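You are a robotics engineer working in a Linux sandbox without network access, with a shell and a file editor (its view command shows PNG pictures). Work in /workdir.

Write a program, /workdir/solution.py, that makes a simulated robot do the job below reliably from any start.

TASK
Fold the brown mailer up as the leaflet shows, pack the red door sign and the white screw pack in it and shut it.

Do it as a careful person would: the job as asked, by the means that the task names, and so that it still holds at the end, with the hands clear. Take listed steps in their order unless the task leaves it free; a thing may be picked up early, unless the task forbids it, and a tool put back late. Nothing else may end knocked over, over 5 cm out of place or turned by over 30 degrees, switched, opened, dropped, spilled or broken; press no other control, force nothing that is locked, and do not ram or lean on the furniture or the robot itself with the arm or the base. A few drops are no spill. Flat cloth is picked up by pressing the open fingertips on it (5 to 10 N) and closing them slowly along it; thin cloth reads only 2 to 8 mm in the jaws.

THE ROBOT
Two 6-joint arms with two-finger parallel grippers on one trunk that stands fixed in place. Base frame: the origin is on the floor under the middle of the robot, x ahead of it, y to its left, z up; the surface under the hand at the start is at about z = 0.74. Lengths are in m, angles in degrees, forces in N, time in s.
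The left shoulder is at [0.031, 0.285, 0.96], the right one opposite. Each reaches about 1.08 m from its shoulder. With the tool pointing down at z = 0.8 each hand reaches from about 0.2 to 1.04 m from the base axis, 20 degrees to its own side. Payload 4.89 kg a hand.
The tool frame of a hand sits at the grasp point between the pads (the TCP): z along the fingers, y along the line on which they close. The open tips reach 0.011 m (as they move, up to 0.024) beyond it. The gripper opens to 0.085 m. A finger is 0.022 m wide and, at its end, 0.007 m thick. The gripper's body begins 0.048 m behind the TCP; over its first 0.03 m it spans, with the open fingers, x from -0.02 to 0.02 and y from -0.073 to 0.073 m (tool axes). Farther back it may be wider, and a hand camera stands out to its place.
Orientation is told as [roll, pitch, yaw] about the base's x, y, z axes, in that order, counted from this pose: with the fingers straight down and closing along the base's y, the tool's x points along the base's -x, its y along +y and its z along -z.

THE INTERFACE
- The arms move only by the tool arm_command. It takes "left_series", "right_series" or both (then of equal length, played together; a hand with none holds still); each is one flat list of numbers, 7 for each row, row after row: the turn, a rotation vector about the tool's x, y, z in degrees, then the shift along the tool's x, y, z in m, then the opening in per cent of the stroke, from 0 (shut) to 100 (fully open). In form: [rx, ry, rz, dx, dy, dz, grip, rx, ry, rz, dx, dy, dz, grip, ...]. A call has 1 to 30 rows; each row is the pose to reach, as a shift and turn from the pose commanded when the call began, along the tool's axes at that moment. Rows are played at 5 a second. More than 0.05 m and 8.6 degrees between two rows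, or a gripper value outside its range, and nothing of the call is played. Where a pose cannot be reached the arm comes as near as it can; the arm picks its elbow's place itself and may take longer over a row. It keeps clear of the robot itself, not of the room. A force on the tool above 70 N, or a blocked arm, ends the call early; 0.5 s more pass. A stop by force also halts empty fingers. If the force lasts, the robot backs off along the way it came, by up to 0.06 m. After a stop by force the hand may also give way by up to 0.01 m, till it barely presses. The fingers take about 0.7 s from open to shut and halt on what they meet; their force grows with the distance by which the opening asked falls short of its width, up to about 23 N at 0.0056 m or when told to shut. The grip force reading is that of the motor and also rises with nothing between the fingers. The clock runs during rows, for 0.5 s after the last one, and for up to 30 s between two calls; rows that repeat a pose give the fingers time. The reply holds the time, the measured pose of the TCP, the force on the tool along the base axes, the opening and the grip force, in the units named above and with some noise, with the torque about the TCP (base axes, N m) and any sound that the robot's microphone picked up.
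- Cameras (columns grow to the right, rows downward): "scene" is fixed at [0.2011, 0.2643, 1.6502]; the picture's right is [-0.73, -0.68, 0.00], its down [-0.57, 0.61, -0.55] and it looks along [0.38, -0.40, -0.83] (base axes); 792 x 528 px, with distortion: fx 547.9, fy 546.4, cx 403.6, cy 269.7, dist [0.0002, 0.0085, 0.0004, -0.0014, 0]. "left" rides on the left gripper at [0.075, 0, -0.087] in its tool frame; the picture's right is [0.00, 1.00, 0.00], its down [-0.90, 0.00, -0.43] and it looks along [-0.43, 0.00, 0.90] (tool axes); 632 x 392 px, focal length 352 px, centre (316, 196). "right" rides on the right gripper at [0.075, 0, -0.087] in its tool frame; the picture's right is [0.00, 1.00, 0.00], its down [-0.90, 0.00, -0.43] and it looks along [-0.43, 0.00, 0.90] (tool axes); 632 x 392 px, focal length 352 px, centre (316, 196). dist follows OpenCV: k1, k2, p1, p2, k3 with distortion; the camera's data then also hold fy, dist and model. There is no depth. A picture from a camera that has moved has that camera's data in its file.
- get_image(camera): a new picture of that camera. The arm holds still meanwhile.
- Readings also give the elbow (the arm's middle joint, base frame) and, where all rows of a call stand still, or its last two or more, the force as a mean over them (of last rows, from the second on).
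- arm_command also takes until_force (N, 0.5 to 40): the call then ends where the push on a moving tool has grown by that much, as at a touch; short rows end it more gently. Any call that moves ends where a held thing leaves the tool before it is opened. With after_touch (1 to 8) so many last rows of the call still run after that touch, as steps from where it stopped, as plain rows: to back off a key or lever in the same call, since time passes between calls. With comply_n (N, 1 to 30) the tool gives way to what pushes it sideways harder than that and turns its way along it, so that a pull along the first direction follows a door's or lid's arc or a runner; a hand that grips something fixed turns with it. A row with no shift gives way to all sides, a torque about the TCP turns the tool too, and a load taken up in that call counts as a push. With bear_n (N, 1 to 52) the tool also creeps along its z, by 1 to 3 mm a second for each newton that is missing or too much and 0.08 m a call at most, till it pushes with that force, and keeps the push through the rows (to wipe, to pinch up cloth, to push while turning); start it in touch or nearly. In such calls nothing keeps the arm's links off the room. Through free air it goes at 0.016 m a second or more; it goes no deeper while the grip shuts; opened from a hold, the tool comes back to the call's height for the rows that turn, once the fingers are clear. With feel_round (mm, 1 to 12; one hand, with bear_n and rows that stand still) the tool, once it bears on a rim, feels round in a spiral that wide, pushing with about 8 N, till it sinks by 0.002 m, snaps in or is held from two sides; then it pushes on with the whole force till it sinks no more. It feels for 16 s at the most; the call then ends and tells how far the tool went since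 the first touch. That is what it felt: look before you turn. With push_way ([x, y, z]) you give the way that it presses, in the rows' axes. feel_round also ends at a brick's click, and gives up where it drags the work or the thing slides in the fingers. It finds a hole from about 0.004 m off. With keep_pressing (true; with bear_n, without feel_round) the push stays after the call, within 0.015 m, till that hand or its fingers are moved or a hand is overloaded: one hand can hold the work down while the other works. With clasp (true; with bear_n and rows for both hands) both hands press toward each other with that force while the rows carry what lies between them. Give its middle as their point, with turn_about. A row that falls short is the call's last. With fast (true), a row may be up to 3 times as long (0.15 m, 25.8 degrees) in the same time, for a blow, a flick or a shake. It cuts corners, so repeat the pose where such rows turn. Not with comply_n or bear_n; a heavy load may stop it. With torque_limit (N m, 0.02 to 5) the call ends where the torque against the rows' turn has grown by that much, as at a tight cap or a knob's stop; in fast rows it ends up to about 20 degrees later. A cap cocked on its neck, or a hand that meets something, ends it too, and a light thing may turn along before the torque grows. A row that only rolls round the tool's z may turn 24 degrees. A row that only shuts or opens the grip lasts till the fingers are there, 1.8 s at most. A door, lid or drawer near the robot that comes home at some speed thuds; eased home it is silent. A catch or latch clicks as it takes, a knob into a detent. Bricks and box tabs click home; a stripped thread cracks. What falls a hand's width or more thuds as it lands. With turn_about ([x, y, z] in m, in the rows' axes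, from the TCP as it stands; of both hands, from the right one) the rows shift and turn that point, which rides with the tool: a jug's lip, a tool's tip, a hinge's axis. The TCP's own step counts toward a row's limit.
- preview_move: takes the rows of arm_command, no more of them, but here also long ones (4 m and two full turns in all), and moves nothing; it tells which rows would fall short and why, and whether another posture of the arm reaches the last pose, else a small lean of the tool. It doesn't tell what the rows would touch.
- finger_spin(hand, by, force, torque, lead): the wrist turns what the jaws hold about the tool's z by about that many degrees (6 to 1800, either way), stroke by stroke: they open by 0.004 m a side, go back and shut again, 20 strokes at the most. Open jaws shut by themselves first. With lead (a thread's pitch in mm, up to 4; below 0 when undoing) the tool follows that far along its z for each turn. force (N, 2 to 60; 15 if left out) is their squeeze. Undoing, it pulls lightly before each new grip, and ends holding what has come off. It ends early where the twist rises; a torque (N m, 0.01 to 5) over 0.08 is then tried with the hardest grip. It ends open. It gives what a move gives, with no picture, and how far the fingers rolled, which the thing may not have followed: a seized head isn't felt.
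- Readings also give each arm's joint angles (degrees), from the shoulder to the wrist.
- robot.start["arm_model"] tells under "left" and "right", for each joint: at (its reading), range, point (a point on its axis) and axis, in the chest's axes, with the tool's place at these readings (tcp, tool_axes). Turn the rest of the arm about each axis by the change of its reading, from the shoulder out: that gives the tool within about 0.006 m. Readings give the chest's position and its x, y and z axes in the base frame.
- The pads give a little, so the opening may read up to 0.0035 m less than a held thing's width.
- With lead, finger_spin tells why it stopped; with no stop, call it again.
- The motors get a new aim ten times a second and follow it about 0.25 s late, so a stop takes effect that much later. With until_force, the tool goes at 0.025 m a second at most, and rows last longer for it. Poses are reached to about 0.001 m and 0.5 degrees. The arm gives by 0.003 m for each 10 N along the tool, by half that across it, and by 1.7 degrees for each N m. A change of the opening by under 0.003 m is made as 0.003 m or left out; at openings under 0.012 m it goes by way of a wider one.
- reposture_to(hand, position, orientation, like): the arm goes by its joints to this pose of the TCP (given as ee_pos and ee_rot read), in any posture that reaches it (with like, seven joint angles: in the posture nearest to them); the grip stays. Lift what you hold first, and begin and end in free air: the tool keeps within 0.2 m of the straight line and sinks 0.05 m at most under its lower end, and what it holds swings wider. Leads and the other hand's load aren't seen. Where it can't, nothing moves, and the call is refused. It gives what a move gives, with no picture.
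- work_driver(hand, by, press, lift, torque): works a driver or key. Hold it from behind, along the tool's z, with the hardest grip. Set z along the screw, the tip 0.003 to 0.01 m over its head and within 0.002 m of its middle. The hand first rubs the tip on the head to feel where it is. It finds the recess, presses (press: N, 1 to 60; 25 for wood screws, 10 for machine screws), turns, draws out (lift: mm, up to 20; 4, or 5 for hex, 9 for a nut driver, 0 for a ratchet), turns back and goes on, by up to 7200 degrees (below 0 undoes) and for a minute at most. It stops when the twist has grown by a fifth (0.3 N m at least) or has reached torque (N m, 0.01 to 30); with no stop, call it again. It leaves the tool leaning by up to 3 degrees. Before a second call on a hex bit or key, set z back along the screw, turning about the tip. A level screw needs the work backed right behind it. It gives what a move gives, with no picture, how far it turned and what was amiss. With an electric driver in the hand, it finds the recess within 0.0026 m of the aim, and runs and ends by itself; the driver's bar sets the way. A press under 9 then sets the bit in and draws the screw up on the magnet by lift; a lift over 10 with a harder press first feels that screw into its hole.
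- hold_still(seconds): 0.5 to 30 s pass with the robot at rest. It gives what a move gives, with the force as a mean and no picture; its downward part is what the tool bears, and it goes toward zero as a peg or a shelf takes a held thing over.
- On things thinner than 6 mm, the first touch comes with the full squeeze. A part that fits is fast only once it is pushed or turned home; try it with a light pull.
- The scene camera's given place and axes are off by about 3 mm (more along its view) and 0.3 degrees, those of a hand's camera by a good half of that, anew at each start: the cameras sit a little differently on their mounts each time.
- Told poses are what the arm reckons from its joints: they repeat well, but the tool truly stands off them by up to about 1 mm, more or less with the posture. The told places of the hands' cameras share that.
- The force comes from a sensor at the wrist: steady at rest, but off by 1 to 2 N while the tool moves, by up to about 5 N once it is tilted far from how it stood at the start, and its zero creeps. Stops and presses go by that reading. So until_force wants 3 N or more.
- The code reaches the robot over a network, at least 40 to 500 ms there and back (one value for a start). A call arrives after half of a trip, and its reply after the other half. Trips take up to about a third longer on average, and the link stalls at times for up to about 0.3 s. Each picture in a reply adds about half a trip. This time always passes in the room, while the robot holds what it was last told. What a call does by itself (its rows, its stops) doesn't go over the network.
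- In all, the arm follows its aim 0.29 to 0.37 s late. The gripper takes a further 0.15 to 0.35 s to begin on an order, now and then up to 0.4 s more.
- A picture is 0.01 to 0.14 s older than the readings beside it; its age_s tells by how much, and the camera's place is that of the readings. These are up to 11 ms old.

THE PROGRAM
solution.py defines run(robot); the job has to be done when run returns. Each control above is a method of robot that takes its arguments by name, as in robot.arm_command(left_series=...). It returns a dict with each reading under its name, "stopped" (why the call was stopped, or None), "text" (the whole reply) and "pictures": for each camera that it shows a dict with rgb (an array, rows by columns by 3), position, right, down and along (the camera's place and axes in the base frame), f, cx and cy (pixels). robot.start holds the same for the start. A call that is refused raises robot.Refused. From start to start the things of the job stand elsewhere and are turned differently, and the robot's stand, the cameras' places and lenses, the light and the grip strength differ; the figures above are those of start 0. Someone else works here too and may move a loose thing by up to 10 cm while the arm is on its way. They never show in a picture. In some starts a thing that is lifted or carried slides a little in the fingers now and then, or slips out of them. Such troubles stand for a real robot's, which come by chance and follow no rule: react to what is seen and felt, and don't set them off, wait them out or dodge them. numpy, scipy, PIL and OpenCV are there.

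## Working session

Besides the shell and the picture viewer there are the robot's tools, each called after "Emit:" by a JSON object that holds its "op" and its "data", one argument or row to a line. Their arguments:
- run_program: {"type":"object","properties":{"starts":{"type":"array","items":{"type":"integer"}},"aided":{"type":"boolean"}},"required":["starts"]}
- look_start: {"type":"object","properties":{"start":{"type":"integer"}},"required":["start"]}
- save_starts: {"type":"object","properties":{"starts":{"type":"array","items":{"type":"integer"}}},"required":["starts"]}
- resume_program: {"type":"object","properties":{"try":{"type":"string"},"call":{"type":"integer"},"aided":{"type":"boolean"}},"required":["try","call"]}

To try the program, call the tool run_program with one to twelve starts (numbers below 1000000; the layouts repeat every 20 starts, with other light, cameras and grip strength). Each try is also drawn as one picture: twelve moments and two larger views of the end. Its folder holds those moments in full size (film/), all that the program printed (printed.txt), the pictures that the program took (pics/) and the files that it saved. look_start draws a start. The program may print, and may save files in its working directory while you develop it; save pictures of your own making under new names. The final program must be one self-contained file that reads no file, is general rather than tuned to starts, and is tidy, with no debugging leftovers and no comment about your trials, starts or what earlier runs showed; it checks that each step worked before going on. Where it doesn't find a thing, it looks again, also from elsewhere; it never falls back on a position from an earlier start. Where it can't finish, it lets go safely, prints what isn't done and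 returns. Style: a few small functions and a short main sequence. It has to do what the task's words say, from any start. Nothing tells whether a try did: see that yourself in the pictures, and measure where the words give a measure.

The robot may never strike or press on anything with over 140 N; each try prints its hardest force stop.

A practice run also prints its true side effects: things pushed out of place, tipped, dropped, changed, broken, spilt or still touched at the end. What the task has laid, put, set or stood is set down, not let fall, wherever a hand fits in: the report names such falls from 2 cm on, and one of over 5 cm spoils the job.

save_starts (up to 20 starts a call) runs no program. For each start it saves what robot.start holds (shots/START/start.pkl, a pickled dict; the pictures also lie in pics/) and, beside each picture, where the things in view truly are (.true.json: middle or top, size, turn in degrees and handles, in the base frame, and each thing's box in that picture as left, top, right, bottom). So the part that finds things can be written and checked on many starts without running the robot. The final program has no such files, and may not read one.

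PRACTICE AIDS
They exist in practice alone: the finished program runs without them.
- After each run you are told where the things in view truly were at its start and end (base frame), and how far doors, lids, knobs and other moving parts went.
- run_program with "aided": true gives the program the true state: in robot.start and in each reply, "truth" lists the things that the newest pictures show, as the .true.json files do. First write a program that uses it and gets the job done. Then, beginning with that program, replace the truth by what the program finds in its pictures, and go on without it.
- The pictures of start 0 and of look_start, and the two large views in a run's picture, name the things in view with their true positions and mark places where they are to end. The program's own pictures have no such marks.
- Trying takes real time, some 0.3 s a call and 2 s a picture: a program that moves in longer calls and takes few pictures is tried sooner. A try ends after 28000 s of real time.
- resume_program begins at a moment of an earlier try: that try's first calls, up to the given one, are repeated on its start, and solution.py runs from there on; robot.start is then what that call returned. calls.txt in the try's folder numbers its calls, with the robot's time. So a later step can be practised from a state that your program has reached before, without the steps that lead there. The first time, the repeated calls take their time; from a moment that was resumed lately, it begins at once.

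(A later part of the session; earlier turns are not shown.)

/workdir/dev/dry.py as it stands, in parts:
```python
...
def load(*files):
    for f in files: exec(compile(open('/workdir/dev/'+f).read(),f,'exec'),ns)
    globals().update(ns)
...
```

```bash
cd /workdir; ls; ls dev runs; cat dev/mk.sh; cat dev/a_core.py dev/b_model.py
```

```text
__pycache__
dev
pics
runs
shots
solution.py
start0
dev:
a_core.py
b_model.py
check.py
d_steps.py
dry.py
e1.py
lib0.py
lib1.py
m_truth.py
mk.sh
r1.py
r2.py
rect.py
t1.py
t2.py
t3.py
t4.py
t5.py
t6.py
z_dbg.py

runs:
002_start3
003_start3
004_start3
005_start3
006_start3
007_start3
008_start3
009_start3
010_start3
011_start3
012_start3
013_start3
014_start3
015_start3
016_start3
017_start3
018_start3
019_start2
019_start3
020_start3
021_start3
#!/bin/bash
# usage: mk.sh parts...
cd /workdir/dev; cat a_core.py b_model.py "$@" z_dbg.py > ../solution.py; python3 -m py_compile ../solution.py && wc -l ../solution.py
"""Fold a roll-end mailer, pack a door sign and a screw pack in it and shut it.

Lengths are in mm and angles in degrees. The mailer's frame has its origin on the table under the
middle of the mailer's floor: u runs to the right, v toward the lid, h up. Azimuths count from +u.
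A `side` is +1 for the right hand and -1 for the left; moves are written for the right and mirrored.
"""
import cv2
import numpy as np
from scipy import ndimage, optimize
from scipy.spatial.transform import Rotation

HAND = {1: "right", -1: "left"}
CARD = 2.7                # thickness of the card
MID = CARD / 2            # height of the creases' axes over the table


class Failed(Exception):
    """A step did not work and cannot be made good."""


def vec(*a):
    return np.array(a, float)


def sin(deg):
    return np.sin(np.radians(deg))


def cos(deg):
    return np.cos(np.radians(deg))


def turn(axis, deg):
    return Rotation.from_rotvec(np.asarray(axis, float) * deg, degrees=True).as_matrix()


def yawed(deg):
    return turn((0, 0, 1), deg)


def heading(az):
    return vec(cos(az), sin(az), 0)


# ---------------------------------------------------------------- moving the hands

def tip_reach(gap):
    """How far the fingertips stand beyond the TCP at this opening."""
    return 23.8 - 0.95 * (56.9 - np.sqrt(57.15 ** 2 - (gap / 2 - 5) ** 2))


def attitude(cam=-90, lean=0, toward=0):
    """Tool axes with the camera at azimuth `cam` and the wrist leaning toward azimuth `toward`."""
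    upright = np.c_[heading(cam), heading(cam - 90), (0, 0, -1)]
    return turn(heading(toward + 90), lean) @ upright


class Frame:
    """A place and turn on the table."""

    def __init__(self, x, y, z, yaw):
        self.origin, self.yaw, self.axes = vec(x, y, z), yaw, yawed(yaw)

    def world(self, p):
        return np.asarray(p, float) @ self.axes.T + self.origin

    def local(self, p):
        return (p - self.origin) @ self.axes

    def pose(self, side, point, axes, gap=0, at=(0, 0)):
        """TCP pose that puts the spot `at` (tool x, y) of the fingertips' plane on `point`."""
        mirror = np.diag([side, 1, 1])
        tcp = np.asarray(point, float) - axes @ vec(*at, tip_reach(gap))
        return self.world(mirror @ tcp), self.axes @ mirror @ axes @ np.diag([1, side, 1]), gap


class Arms:
    """Plays waypoints (TCP, axes, opening) and keeps track of the commanded poses."""

    def __init__(self, robot):
        self.robot, self.reading = robot, robot.start
        self.aim = {s: self.measured(s) for s in HAND}

    def measured(self, side):
        r, hand = self.reading, HAND[side]
        axes = Rotation.from_euler("xyz", r[hand + "_ee_rot"], degrees=True).as_matrix() @ np.diag([-1, 1, -1])
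        return vec(*r[hand + "_ee_pos"]) * 1000, axes, float(np.clip(r[hand + "_width"] * 1000, 0, 85))

    def force(self, side):
        return vec(*self.reading[HAND[side] + "_force"])

    def rows(self, paths, step):
        """Cut the hands' waypoints into rows that are played together."""
        last, rows = {s: self.aim[s] for s in paths}, {s: [] for s in paths}
        for k in range(max(map(len, paths.values()))):
            goal = {s: path[min(k, len(path) - 1)] for s, path in paths.items()}
            spin = {s: Rotation.from_matrix(last[s][1].T @ goal[s][1]).as_rotvec(degrees=True) for s in paths}
            n = int(np.ceil(max(max(np.linalg.norm(goal[s][0] - last[s][0]) / step, np.linalg.norm(spin[s]) / 8, 0.5)
                                for s in paths)))
            for s in paths:
                (p, axes, gap), (p1, _, gap1) = last[s], goal[s]
                rows[s] += [(p + (p1 - p) * t, axes @ turn(spin[s], t), gap + (gap1 - gap) * t)
                            for t in np.arange(1, n + 1) / n]
            last = goal
        return rows

    def move(self, paths, step=40, **options):
        """Move the hands {side: waypoints} by at most `step` a row; tells why the move was stopped, if it was."""
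        rows = self.rows(paths, step)
        for first in range(0, len(rows[next(iter(rows))]), 30):
            series = {}
            for s in rows:
                p0, axes0, _ = self.aim[s]
                series[HAND[s] + "_series"] = [
                    float(x) for p, axes, gap in rows[s][first:first + 30]
                    for x in (*Rotation.from_matrix(axes0.T @ axes).as_rotvec(degrees=True),
                              *(axes0.T @ (p - p0) / 1000), np.clip(gap / 0.85, 0, 100))]
                self.aim[s] = rows[s][first:first + 30][-1]
            self.reading = self.robot.arm_command(**series, **options)
            DBG.reply(self, rows)  #DBG
            why = self.reading["stopped"]
            if "out of reach" in self.reading["text"]:
                why = "a place is out of reach"
            if why:
                meant, self.aim = self.aim, {s: self.measured(s)[:2] + self.aim[s][2:] for s in HAND}
                if "until_force" in options and self.reading["stopped"]:
                    return why
                if "left the tool" not in why:
                    raise Failed("a move was stopped: " + why)
                done = first + np.argmin(sum(np.linalg.norm([p - self.aim[s][0] for p, _, _ in rows[s][first:first + 30]],
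                                                            axis=1) for s in rows))
                return self.move({s: rows[s][done:] if s in rows else [meant[s]] for s in HAND}, step * 1.01, **options)
        return None

    def go(self, side, *waypoints, **options):
        return self.move({side: waypoints}, **options)

    def shifted(self, side, shift, gap=None):
        p, axes, old_gap = self.aim[side]
        return p + shift, axes, old_gap if gap is None else gap

    def wait(self, seconds):
        self.reading = self.robot.hold_still(seconds=seconds)
        DBG.reply(self, {})  #DBG


# ---------------------------------------------------------------- the mailer's shape

def both_halves(outline):
    return outline + [(-u, v) for u, v in outline[::-1]]


def build_panels():
    """Panels of the blank, parents first: name -> (parent, point of its crease, azimuth it extends to, outline)."""
    ear = [(95, 62), (145, 62), (148.5, 66), (148.5, 99), (123, 113), (95, 115)]
    panels = {
        "floor": (None, (0, 0), 0, both_halves([(98.3, -59), (98.3, 59)])),
        "front": ("floor", (0, -59), -90, both_halves([(5, -107), (12, -117.6), (95, -117.6), (95, -59)])),
        "back": ("floor", (0, 59), 90, both_halves([(95, 59), (95, 118)])),
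        "lid": ("back", (0, 118), 90, both_halves([(87, 118), (87, 232.4)])),
        "tuck": ("lid", (0, 232.4), 90, both_halves([(82.5, 232.4), (82, 266), (76, 279), (64, 284.6)]))}
    for side, hand in HAND.items():
        for name, parent, u, outline in (
                ("front ear", "front", 95, [(u, -v) for u, v in ear]),
                ("back ear", "back", 95, ear),
                ("wing", "lid", 87, [(87, 120), (97, 122), (108, 128), (120, 140), (131, 157), (136.5, 168),
                                     (136.5, 208), (87, 226)]),
                ("outer", "floor", 98.3, [(98.3, -59.5), (157.4, -59.5), (157.4, 59.5), (98.3, 59.5)]),
                ("top", hand + " outer", 157.4, [(157.4, -57), (164.1, -57), (164.1, 57), (157.4, 57)]),
                ("inner", hand + " top", 164.1, [(164.1, -56.5), (220, -53.5), (220, 53.5), (164.1, 56.5)])):
            panels[hand + " " + name] = (parent, (side * u, 0), 90 - 90 * side, [(side * a, b) for a, b in outline])
    return panels


PANELS = build_panels()


def placed_panels(folds):
    """Turn and shift of each panel in the mailer's frame, for these fold angles."""
    placed = {None: (np.eye(3), np.zeros(3))}
    for name, (parent, crease, az, _) in PANELS.items():
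        axes, shift = placed[parent]
        fold, pivot = turn(heading(az - 90), folds.get(name, 0)), vec(*crease, MID)
        placed[name] = axes @ fold, shift + axes @ (pivot - fold @ pivot)
    del placed[None]
    return placed
```

```bash
cd /workdir/dev; cat d_steps.py m_truth.py r1.py z_dbg.py
```

```text
# ---------------------------------------------------------------- folding

def on_arc(crease, az, radius, angle):
    """Point on the outer face of a panel that extends toward `az` when flat and is folded by `angle`."""
    return (vec(*crease, MID) + heading(az) * (radius * cos(angle) + MID * sin(angle))
            + vec(0, 0, radius * sin(angle) - MID * cos(angle)))


def park(job, *sides):
    """Raise the hands and set them beside the mailer."""
    paths = {}
    for side in sides:
        p, axes, gap = job.arms.aim[side]
        rest = job.box.pose(side, (260, -40, 200), attitude(), gap)
        paths[side] = [(vec(p[0], p[1], max(p[2], job.box.origin[2] + 140)), axes, gap), rest]
    job.arms.move(paths)


def hold_down(job, side, point, axes, gap, force=30, over=120):
    """Press the card on the table with both fingertips."""
    arms = job.arms
    p, tool, _ = job.box.pose(side, point, axes, gap, (11, 0))
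    arms.go(side, (p + vec(0, 0, over), tool, gap), (p + vec(0, 0, 8), tool, gap))
    free = arms.force(side)
    arms.go(side, (p, tool, gap), (p - vec(0, 0, force / 2.6), tool, gap), step=4)
    DBG.show("hold", job)  #DBG
    if (arms.force(side) - free)[2] < force / 2:
        raise Failed("the holding hand does not bear on the card")


def let_go(job, side):
    job.arms.go(side, job.arms.shifted(side, vec(0, 0, 25), min(job.arms.aim[side][2] + 5, 85)), step=8)


def push_until(job, side, way, force, reach, step):
    """Creep along `way` till the push has grown to `force`; gives the distance gone."""
    arms, gone, push = job.arms, 0, 0
    free = arms.force(side)
    while push < 0.85 * force:
        stride = step if push < 2 else np.clip((force - push) / 3.5, 0.5, 3)
        gone += stride
        if gone > reach:
            raise Failed("nothing was felt where the card should be")
        arms.go(side, arms.shifted(side, way * stride))
        push = (free - arms.force(side)) @ way
    return gone


def kink(job, side, crease, az, length, cam, force, angle):
    """Lift a flat panel by the grip of a pad on its edge, so that it stays raised and a finger gets under it."""
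    arms, axes, gap = job.arms, attitude(cam, 5, az), 56
    spot = (0, np.sign(axes[:, 1] @ heading(az)) * gap / 2)

    def at(radius, angle, lift):
        return job.box.pose(side, on_arc(crease, az, radius, angle) + vec(0, 0, lift), axes, gap, spot)
    arms.go(side, *[at(length + 4, 0, lift) for lift in (100, 20, 8, 3, 1.5, 1.5)])
    floor = 1.5 - push_until(job, side, vec(0, 0, -1), 1.8, 5, 0.8)
    radius = length + 4 - push_until(job, side, -job.box.axes @ (heading(az) * (side, 1, 1)), force, 14, 2)
    DBG.show("edge", job)  #DBG
    arms.go(side, *[at(radius - sin(a), a, floor) for a in (*np.linspace(0, angle, 17)[1:], *[angle] * 8)])
    DBG.show("kinked", job)  #DBG
    arms.go(side, at(radius + 12, angle * 0.9, 0), at(radius + 12, angle * 0.9, 40), step=10)
    DBG.show("released", job)  #DBG


def sweep(job, side, way_in, way_out, step=10):
    """Fold a panel far over along these poses and give the crease time to take its set."""
    job.arms.go(side, *way_in, step=step)
    DBG.show("swept", job)  #DBG
    job.arms.wait(6)
    job.arms.go(side, *way_out, step=1.5 * step)
    DBG.show("released", job)  #DBG


def raise_front(job):
    hold_down(job, -1, (10, 122, CARD), attitude(-15, 33, -15), 85, 40)
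    kink(job, 1, (0, 232.4), 90, 52.2, 0, 12, 58)
    job.arms.go(1, job.box.pose(1, (170, 200, 150), attitude(0), 56), job.box.pose(1, (170, -100, 120), attitude(0), 56))
    let_go(job, -1)
    hold_down(job, -1, (-12, 64, CARD), attitude(0, 30, 0), 85, 40, 30)
    kink(job, 1, (25, -59), -90, 58.6, 0, 12, 55)

    def at(angle, radius=44):
        lean = attitude(-90, 28, np.interp(angle, (60, 120), (-90, -50)))
        return job.box.pose(1, on_arc((25, -59), -90, radius, angle), lean, 0, (-11, 0))
    job.arms.go(1, job.box.pose(1, (25, -140, 70), attitude(-90, 28, -90), 0, (-11, 0)), at(10, 80))
    sweep(job, 1, [at(a) for a in (17, 30, 50, 70, 90, 110, 130, 142, 150)], [at(a) for a in (135, 115, 95, 70)])
    job.arms.go(1, job.arms.shifted(1, vec(0, 0, 60)))
    let_go(job, -1)
    park(job, 1)


def raise_back(job):
    """Get under the raised tuck flap and fold the back wall far over by it."""
    def at(angle, extra=0):
        point = on_arc((20, 59), 90, np.interp(angle, (65, 100, 135), (209, 140, 80)) + extra, angle)
        return job.box.pose(1, point, attitude(-90, np.interp(angle, (90, 150), (18, 5)), 90), 0, (11, 0))
    job.arms.go(1, job.box.pose(1, (200, 240, 150), attitude()), at(14, 28), at(3, 18))
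    for a in (1, 5, 10, 15, 20, 30, 45, 60, 75, 90, 105, 120, 135):  #DBG
        job.arms.go(1, at(a), step=16); DBG.show('back%d' % a, job)  #DBG
    sweep(job, 1, [at(a) for a in (140, 149)], [at(a) for a in (140, 125, 110, 95, 80, 70)], 16)
    job.arms.go(1, job.box.pose(1, (220, 170, 200), attitude()))
    park(job, 1)


def ear_pose(end, angle, radius=40, h=9):
    along, inward = vec(cos(angle), -end * sin(angle), 0), vec(-sin(angle), -end * cos(angle), 0)
    knots = (0, 45, 90, 155)
    lean, toward = ((50, 48, 42, 30), (0, 0, 0, -45)) if end > 0 else ((25, 35, 40, 28), (-45, -25, 0, 30))
    axes = attitude(-90, np.interp(angle, knots, lean), np.interp(angle, knots, toward))
    return vec(95, 59 * end, h) + along * radius - inward * np.interp(angle, knots, (12, 11, 6, 11)), axes


def fold_ear(job, side, end):
    """Fold the front (`end` -1) or back (+1) ear of a side in. It is pushed low down, or the wall would give way."""
    def at(*where):
        return job.box.pose(side, *ear_pose(end, *where))
    job.arms.go(side, at(-15, 100, 90), at(-25, 72, 30), at(-25))
    for a in (0, 20, 40, 60, 80, 100, 120, 140):  #DBG
        job.arms.go(side, at(a), step=10); DBG.show('ear%d' % a, job)  #DBG
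    sweep(job, side, [at(152)], [at(a) for a in (140, 120, 100, 80, 60)])
    job.arms.go(side, at(60, 70, 50))


class Job:
    def __init__(self, robot):
        self.robot, self.arms = robot, Arms(robot)
        DBG.upd(robot.start)
        self.box = DBG.frame() if 'brown mailer' in DBG.T else None

    def picture(self, cam):
        r = self.robot.get_image(camera=cam); DBG.upd(r)
        return r["pictures"][cam]

    def look(self, side=1):
        if self.box is None:
            self.picture('scene'); self.box = DBG.frame()
        self.arms.go(side, self.box.pose(side, (40, -60, 300), attitude(-90, 22, -90), self.arms.aim[side][2]))
        self.picture(HAND[side]); self.box = DBG.frame()
        DBG.show('look', self)


def run(robot):
    job = Job(robot)
    park(job, -1, 1)
    job.look()
    raise_front(job)
    job.box = DBG.frame()
    hold_down(job, -1, (180, 0, CARD), attitude(0, 20, 0), 85, 38)
    raise_back(job)
    job.look()
    for side in (1, -1):
        if side < 0:
            hold_down(job, 1, (180, 0, CARD), attitude(0, 20, 0), 85, 38)
        park(job, side)
        job.box = DBG.frame()
        fold_ear(job, side, 1)
        fold_ear(job, side, -1)
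        park(job, side)
        let_go(job, -side)
    park(job, 1)
    job.look()


class Debug:
    """practice only"""
    T = {}; seen = []; job = None
    NAMES = {'front wall':'front','back wall':'back','tuck flap':'tuck','lid':'lid'}
    def log(s,*a):
        with open('log.txt','a') as f: print(*a,file=f)
    def short(s,n):
        n=n.replace('brown mailer ','')
        return s.NAMES.get(n,n.replace(' lid wing',' wing').replace(' wall top',' top').replace(' wall',''))
    def upd(s,r):
        if 'truth' in r:
            for t in r['truth']: s.T[s.short(t['name'])]=t
            s.seen=[s.short(t['name']) for t in r['truth']]
    def reply(s,arms,rows):
        s.upd(arms.reading)
        ex=[l[:150] for l in arms.reading['text'].split('\n') if not l.startswith(('clock','left_','right_','chest','left joints','right joints')) and 'as much as was asked' not in l and 'so far' not in l]
        if ex: s.log('   !',ex)
    def folds(s): return {n:s.T[n]['now'] for n in s.seen if 'now' in s.T[n]}
    def frame(s):
        m=s.T['brown mailer']; c=vec(*m['centre'])*1000; yaw=m['yaw']
        ns=[n for n in s.seen if n in PANELS and PANELS[n][0]=='floor' and n in s.T]
        pl=placed_panels({n:t['now'] for n,t in s.T.items() if 'now' in t})
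        CEN={'front':(0,-59),'back':(0,59),'lid':(0,118),'tuck':(0,232.4)}
        for sd,h in HAND.items(): CEN.update({h+' outer':(sd*98.3,0),h+' top':(sd*157.4,0),h+' inner':(sd*164.1,0),h+' front ear':(sd*95,-89.2),h+' back ear':(sd*95,89.2)})
        P=[vec(0,0,0)];Q=[c]
        for n in s.seen:
            if n in CEN and (PANELS[n][0]=='floor' or PANELS[n][0] in s.seen) and abs(s.T[n]['pivot'][2]-.7415)<.002:
                P.append(pl[n][0]@vec(*CEN[n],MID)+pl[n][1]);Q.append(vec(*s.T[n]['pivot'])*1000)
        P=np.array(P)@[1,1j,0];Q=np.array(Q)@[1,1j,0]
        if len(P)>2:
            y=np.degrees(np.angle(((Q-Q.mean())*np.conj(P-P.mean())).sum())); yaw=float(np.clip(y,yaw-.5,yaw+.5))
        o=(Q-P*np.exp(1j*np.radians(yaw))).mean()
        return Frame(o.real,o.imag,740,yaw)
    def show(s,tag,job,hands=True):
        if 'brown mailer' not in s.T: return
        f=job.box; a=job.arms; o=[tag,'t%.0f'%a.reading['clock']]
        if hands:
            for sd in (-1,1):
                p,R,g=a.measured(sd); o.append('%s%s F%s g%.0f'%(HAND[sd][0].upper(),f.local(p+R[:,2]*tip_reach(g)).round().astype(int).tolist(),(a.force(sd)@f.axes).round(1).tolist(),g))
        t=s.frame(); o.append('| d%s %.1f%s'%(f.local(t.origin)[:2].round(1).tolist(),t.yaw-f.yaw,' TILT%s'%s.T['brown mailer']['tilt'] if s.T['brown mailer']['tilt'] else ''))
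        o.append(' '.join('%s=%.0f'%(''.join(w[0] for w in n.split()) if ' ' in n else n,v) for n,v in sorted(s.folds().items()) if abs(v)>1.4))
        s.log(' '.join(o).replace(', ',','))


DBG = Debug()
```

```bash
cd /workdir/dev; cat check.py dry.py t5.py rect.py
```

```text
"""offline clearance checks: hand vs card, hand vs hand, arm links"""
import sys,pickle,numpy as np
ns={}
exec(open('/workdir/dev/a_core.py').read()+open('/workdir/dev/b_model.py').read(),ns); globals().update(ns)
from scipy.spatial import cKDTree
np.set_printoptions(precision=1,suppress=True,linewidth=200)
def box(lo,hi,d=3):
    g=np.stack(np.meshgrid(*[np.linspace(a,b,max(2,int(abs(b-a)/d)+1)) for a,b in zip(lo,hi)],indexing='ij'),-1)
    m=np.ones(g.shape[:3],bool); m[1:-1,1:-1,1:-1]=0; return g[m]
def capsule(a,b,r,x,d=4):
    a,b=vec(*a),vec(*b); n=int(np.linalg.norm(b-a)/d)+2
    return np.array([(xx,*(a+(b-a)*t+r*vec(cos(k),sin(k)))) for t in np.linspace(0,1,n) for k in range(0,360,45) for xx in (-x,0,x)])
def hand_parts(gap):
    """tool coordinates"""
    z=tip_reach(gap); w=gap/2; P={}
    two=lambda p: np.r_[p,p*[1,-1,1]]
    P['pad']=two(np.r_[box((-11,w,z-38),(11,w+6.8,z-2.5),2.5),box((-11,w,z-2.5),(11,w+3.5,z),2.5)])
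    P['holder']=two(box((-7.5,w+6.8,z-40),(7.5,w+13,z-6)))
    t=gap/85; top=(59+9*t**.5,-66-26*t)
    P['link']=two(np.r_[capsule((w+8,z-45),(w+26,z-51),6,14),capsule((w+26,z-51),top,6,13.5),capsule((w+8,z-45),(14,-85),6,19.5),capsule(top,(30,-92),6,8)])
    P['body']=np.r_[box((-15,-22,-62),(15,22,-49),4),box((-15,-42,-100),(15,42,-70),5),[(37.5*cos(a),37.5*sin(a),zz) for a in range(0,360,12) for zz in range(-190,-95,6)]]
    P['wrist']=np.array([(42*cos(a),42*sin(a),zz) for a in range(0,360,12) for zz in range(-305,-190,8)])
    P['backbox']=box((-53,-18,-135),(-30,18,-86),4)
    P['camera']=np.r_[box((62,-14,-120),(98,14,-83),4),box((35,-6,-125),(62,6,-105),5)]
    return P
def poly_dist(p,poly):
    poly=np.array(poly,float); a=poly; b=np.roll(poly,-1,0); d=b-a
    t=np.clip(((p[:,None]-a)*d).sum(-1)/(d*d).sum(-1),0,1); dist=np.linalg.norm(p[:,None]-a-t[...,None]*d,axis=-1).min(1)
    cr=((a[:,1]>p[:,1:2])!=(b[:,1]>p[:,1:2]))&(p[:,:1]<a[:,0]+(p[:,1:2]-a[:,1])*d[:,0]/np.where(d[:,1]==0,1e-9,d[:,1]))
    return np.where(cr.sum(1)%2==1,0,dist)
F0=Frame(0,0,0,0)
def cloud(pose): return {k:v@pose[1].T+pose[0] for k,v in hand_parts(pose[2]).items()}
def clear(pose,folds,lim=10):
    out={}; C=cloud(pose)
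    for k,P in C.items():
        if P[:,2].min()<lim: out['table',k]=P[:,2].min()
    for n,(R,t) in placed_panels(folds).items():
        if abs(R[2,2])>.999 and abs(t[2])<.5: continue
        for k,P in C.items():
            q=(P-t)@R; m=np.abs(q[:,2]-MID)<lim+2
            if m.any():
                d=np.hypot(poly_dist(q[m,:2],PANELS[n][3]),np.maximum(np.abs(q[m,2]-MID)-MID,0)).min()
                if d<lim: out[n,k]=d
    return out
def report(tag,items,lim=8,skip=()):
    best={}
    for i,(pose,folds) in enumerate(items):
        for k,d in clear(pose,folds,lim).items():
            if k not in skip and (k not in best or d<best[k][0]): best[k]=(d,i)
    print(tag+':',', '.join('%s/%s %.0f@%d'%(*k,*v) for k,v in sorted(best.items(),key=lambda kv:kv[1][0])))
def hands(a,b):
    A=np.concatenate(list(cloud(a).values()));B=np.concatenate(list(cloud(b).values()))
    return cKDTree(A).query(B)[0].min()
ST=pickle.load(open('/workdir/shots/0/start.pkl','rb'))
def fk(side,q):
    m=ST['arm_model'][HAND[side]]; R=np.eye(3);t=np.zeros(3);pts=[];axs=[]
    for i in (0,1,3,4,5,6):
        p=vec(*m['point'][i])*1000+[0,0,960]; ax=vec(*m['axis'][i]); ax/=np.linalg.norm(ax)
        pts.append(R@p+t);axs.append(R@ax); Q=turn(ax,q[len(pts)-1]-m['at'][i]); t=t+R@(p-Q@p);R=R@Q
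    return R@(vec(*m['tcp'])*1000+[0,0,960])+t,R@np.array(m['tool_axes']).T,np.array(pts),np.array(axs)
def home(side): return np.array(ST['arm_model'][HAND[side]]['at'])[[0,1,3,4,5,6]]
def ik(side,pose,q):
    q=q.copy()
    for _ in range(200):
        p,R,pts,ax=fk(side,q); e=np.r_[(pose[0]-p)/300,Rotation.from_matrix(pose[1]@R.T).as_rotvec()]
        if np.abs(e).max()<1e-3: break
        J=np.r_[np.cross(ax,p-pts).T/300,ax.T]; d=np.linalg.solve(J.T@J+1e-4*np.eye(6),J.T@e); q+=np.degrees(d*min(1,.15/np.abs(d).max()))
    return q
def links(side,q):
    p,R,pts,ax=fk(side,q); seg=lambda a,b,r:[(*(a+(b-a)*t),r) for t in np.linspace(0,1,12)]
    w2=pts[4]; w3=p-R[:,2]*242
    return np.array(seg(pts[1],pts[2],58)+seg(pts[2],pts[3],45)+seg(pts[3],w2,43)+seg(w2+(w2-pts[3])*.0,w3,43)+seg(w2,w2+(w2-w3)*.25,43)+seg(w3-R[:,2]*25,p-R[:,2]*110,42))
def arms_clear(ql,qr):
    a,b=links(-1,ql),links(1,qr)
    return (np.linalg.norm(a[:,None,:3]-b[None,:,:3],axis=-1)-a[:,None,3]-b[None,:,3]).min()
def pushed(pose,folds,name,start=200,stop=-40,also=()):
    """angle of the panel at which it meets the hand, coming from `start`"""
    C=np.concatenate(list(cloud(pose).values())); st=-1 if start>stop else 1
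    for a in range(start,stop,st):
        pl=placed_panels({**folds,name:a})
        for n in (name,*also):
            R,t=pl[n]; q=(C-t)@R; m=np.abs(q[:,2]-MID)<MID+.3
            if m.any() and poly_dist(q[m,:2],PANELS[n][3]).min()<.5: return a
    return None
"""dry run: plays step functions against a mock, reports clearances per move"""
from check import *
import check,inspect
class _D:
    def show(s,*a,**k): pass
    def reply(s,*a): pass
    def upd(s,*a): pass
ns['DBG']=_D()
def load(*files):
    for f in files: exec(compile(open('/workdir/dev/'+f).read(),f,'exec'),ns)
    globals().update(ns)
_cache={}
def pts(g):
    g=int(round(g/4)*4)
    if g not in _cache: _cache[g]=hand_parts(g)
    return _cache[g]
check.cloud=lambda pose:{k:v@pose[1].T+pose[0] for k,v in pts(pose[2]).items()}
class MockArms(Arms):
    def __init__(s,job):
        s.job=job; s.q={sd:home(sd) for sd in HAND}; s.aim={sd:(*fk(sd,s.q[sd])[:2],85.) for sd in HAND}; s.t=0; s.n=0; s.reading={'text':'','stopped':None}; s.quiet=False
    def measured(s,side): return s.aim[side]
    def force(s,side): s.n+=1; return vec(0,0,100*s.n)
    def wait(s,t): s.t+=t
    def move(s,paths,step=40,**o):
        rows=s.rows(paths,step); n=len(rows[next(iter(rows))]); s.t+=n*.2+.8*(1+(n-1)//30); J=s.job; f=J.box
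        best={}; 
        def upd(k,v,i):
            if k not in best or v<best[k][0]: best[k]=(v,i)
        for i in range(n):
            for sd in rows: s.aim[sd]=rows[sd][i]; s.q[sd]=ik(sd,s.aim[sd],s.q[sd])
            if s.quiet: continue
            loc={sd:(f.local(s.aim[sd][0]),f.axes.T@s.aim[sd][1],s.aim[sd][2]) for sd in HAND}
            for sd in loc:
                low=min(v[:,2].min() for v in check.cloud(loc[sd]).values())
                if low<0: loc[sd]=(loc[sd][0]-vec(0,0,low),*loc[sd][1:])
            if np.linalg.norm(loc[1][0]-loc[-1][0])<330: upd('HANDS',hands(loc[1],loc[-1])-8,i)
            upd('ARMS',arms_clear(s.q[-1],s.q[1])-15,i)
            for sd in rows:
                L=links(sd,s.q[sd]); upd('LOW'+HAND[sd][0],(L[:,2]-L[:,3]).min()-740-25,i)
                e=np.linalg.norm(fk(sd,s.q[sd])[0]-s.aim[sd][0]); upd('REACH',8-e*4,i)
                upd('ROLL'+HAND[sd][0],158-abs(s.q[sd][5]),i); upd('ELBOW'+HAND[sd][0],162-s.q[sd][2],i); upd('W2',abs(sin(s.q[sd][4]))*60-8,i)
                for k,d in clear(loc[sd],J.folds,6).items():
                    if k[0]=='table' and k[1] in('pad','holder') or k[0] in J.moving: continue
                    upd(HAND[sd][0]+':%s/%s'%k,d,i)
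        bad=['%s %.0f@%d/%d'%(k,*v,n) for k,v in best.items() if v[0]<6]
        if bad:
            st=[x for x in inspect.stack()[1:5] if x.filename.endswith('.py') and x.function not in('go','<module>')]
            print('  ','<'.join('%s:%d'%(x.function,x.lineno) for x in st[:2]),'; '.join(bad))
class MockJob:
    def __init__(s,x=470,y=0,yaw=-90):
        s.box=Frame(x,y,740,yaw); s.folds={}; s.moving=(); s.arms=MockArms(s)
    def look(s,*a,**k): pass
    def do(s,fn,*a,moving=(),then={}):
        t=s.arms.t; s.moving=moving; print(fn.__name__,*[x for x in a if isinstance(x,(int,str))]); fn(s,*a); s.folds.update(then); s.moving=()
        print('      [%.0f s]'%(s.arms.t-t))
def fake_push(job,side,way,force,reach,step):
    d=2 if way[2]<-.5 else 4
    job.arms.go(side,job.arms.shifted(side,way*d)); job.arms.t+=4; return d
import dry; from dry import *
load('d_steps.py'); from dry import *
ns['push_until']=fake_push
J=MockJob(*map(float,sys.argv[1:]))
J.do(park,-1,1)
J.do(raise_front,moving=("front","left front ear","right front ear","lid","tuck"),then={"front":88,"tuck":28})
J.do(hold_down,-1,(170,0,CARD),attitude(0,20,0),85)
J.do(raise_back,moving=('back','lid','tuck','left back ear','right back ear','left wing','right wing'),then={'back':86})
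for s in (1,-1):
    if s<0: J.do(hold_down,1,(170,0,CARD),attitude(0,20,0),85)
    for e,n in ((1,'back'),(-1,'front')):
        n='%s %s ear'%(HAND[s],n); J.do(fold_ear,s,e,moving=(n,),then={n:88})
    J.do(park,s); J.do(let_go,-s); J.do(park,-s)
print(J.arms.t)
import cv2,numpy as np,json
def load(p):
    c=json.load(open(p+'.json')); c={k:(np.array(v) if isinstance(v,list) else v) for k,v in c.items()}; c['rgb']=cv2.imread(p+'.png')[...,::-1].copy(); return c
def project(c,P):
    d=P-c['position']; z=d@c['along']; x=d@c['right']/z; y=d@c['down']/z
    if 'dist' in c:
        k1,k2,p1,p2,k3=c['dist']; r=x*x+y*y; f=1+k1*r+k2*r*r+k3*r**3
        x,y=x*f+2*p1*x*y+p2*(r+2*x*x),y*f+p1*(r+2*y*y)+2*p2*x*y
    return np.stack([c['cx']+c['f']*x,c['cy']+c.get('fy',c['f'])*y],-1)
def rect(c,cen,yaw,z,ur,vr,s):
    a=np.radians(yaw);U,V=np.meshgrid(np.arange(ur[0],ur[1],s),np.arange(vr[1],vr[0],-s))
    P=np.stack([cen[0]+U*np.cos(a)-V*np.sin(a),cen[1]+U*np.sin(a)+V*np.cos(a),U*0+z],-1)
    q=project(c,P).astype(np.float32)
    return cv2.remap(c['rgb'],q[...,0],q[...,1],cv2.INTER_CUBIC)
```

View /workdir/start0/pics/000_scene.png

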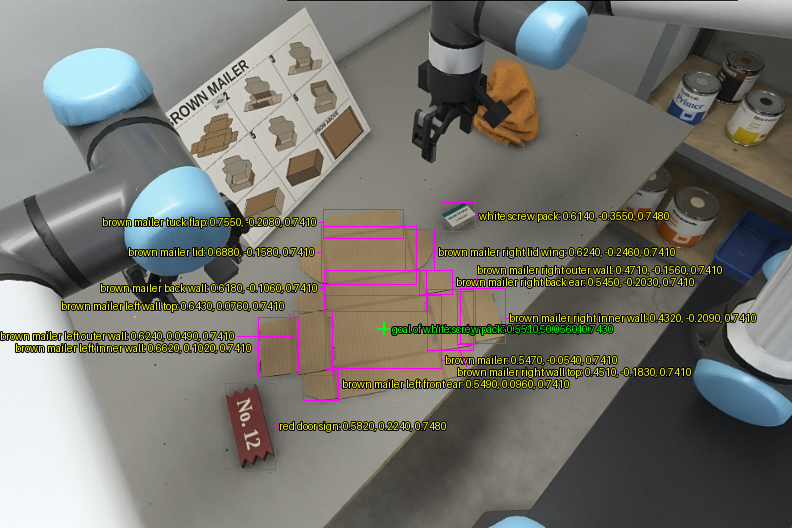

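```bash
cd /workdir; python3 - <<'E'
import json,re
d=json.load(open('runs/021_start3/prev.json'))
print(len(d)); print(d[5][-1][:700])
E
ls runs/020_start3 runs/020_start3/film | head -40; ls pics | head
```

```text
120
every row is in reach
runs/020_start3:
calls.txt
film
film.png
log.txt
pics
printed.txt
solution.py

runs/020_start3/film:
00_0s.png
01_15s.png
02_28s.png
03_40s.png
04_51s.png
05_62s.png
06_83s.png
07_95s.png
08_107s.png
09_123s.png
10_139s.png
11_155s.png
a.png
b.png
m0.png
m1.png
m2.png
m3.png
m4.png
```

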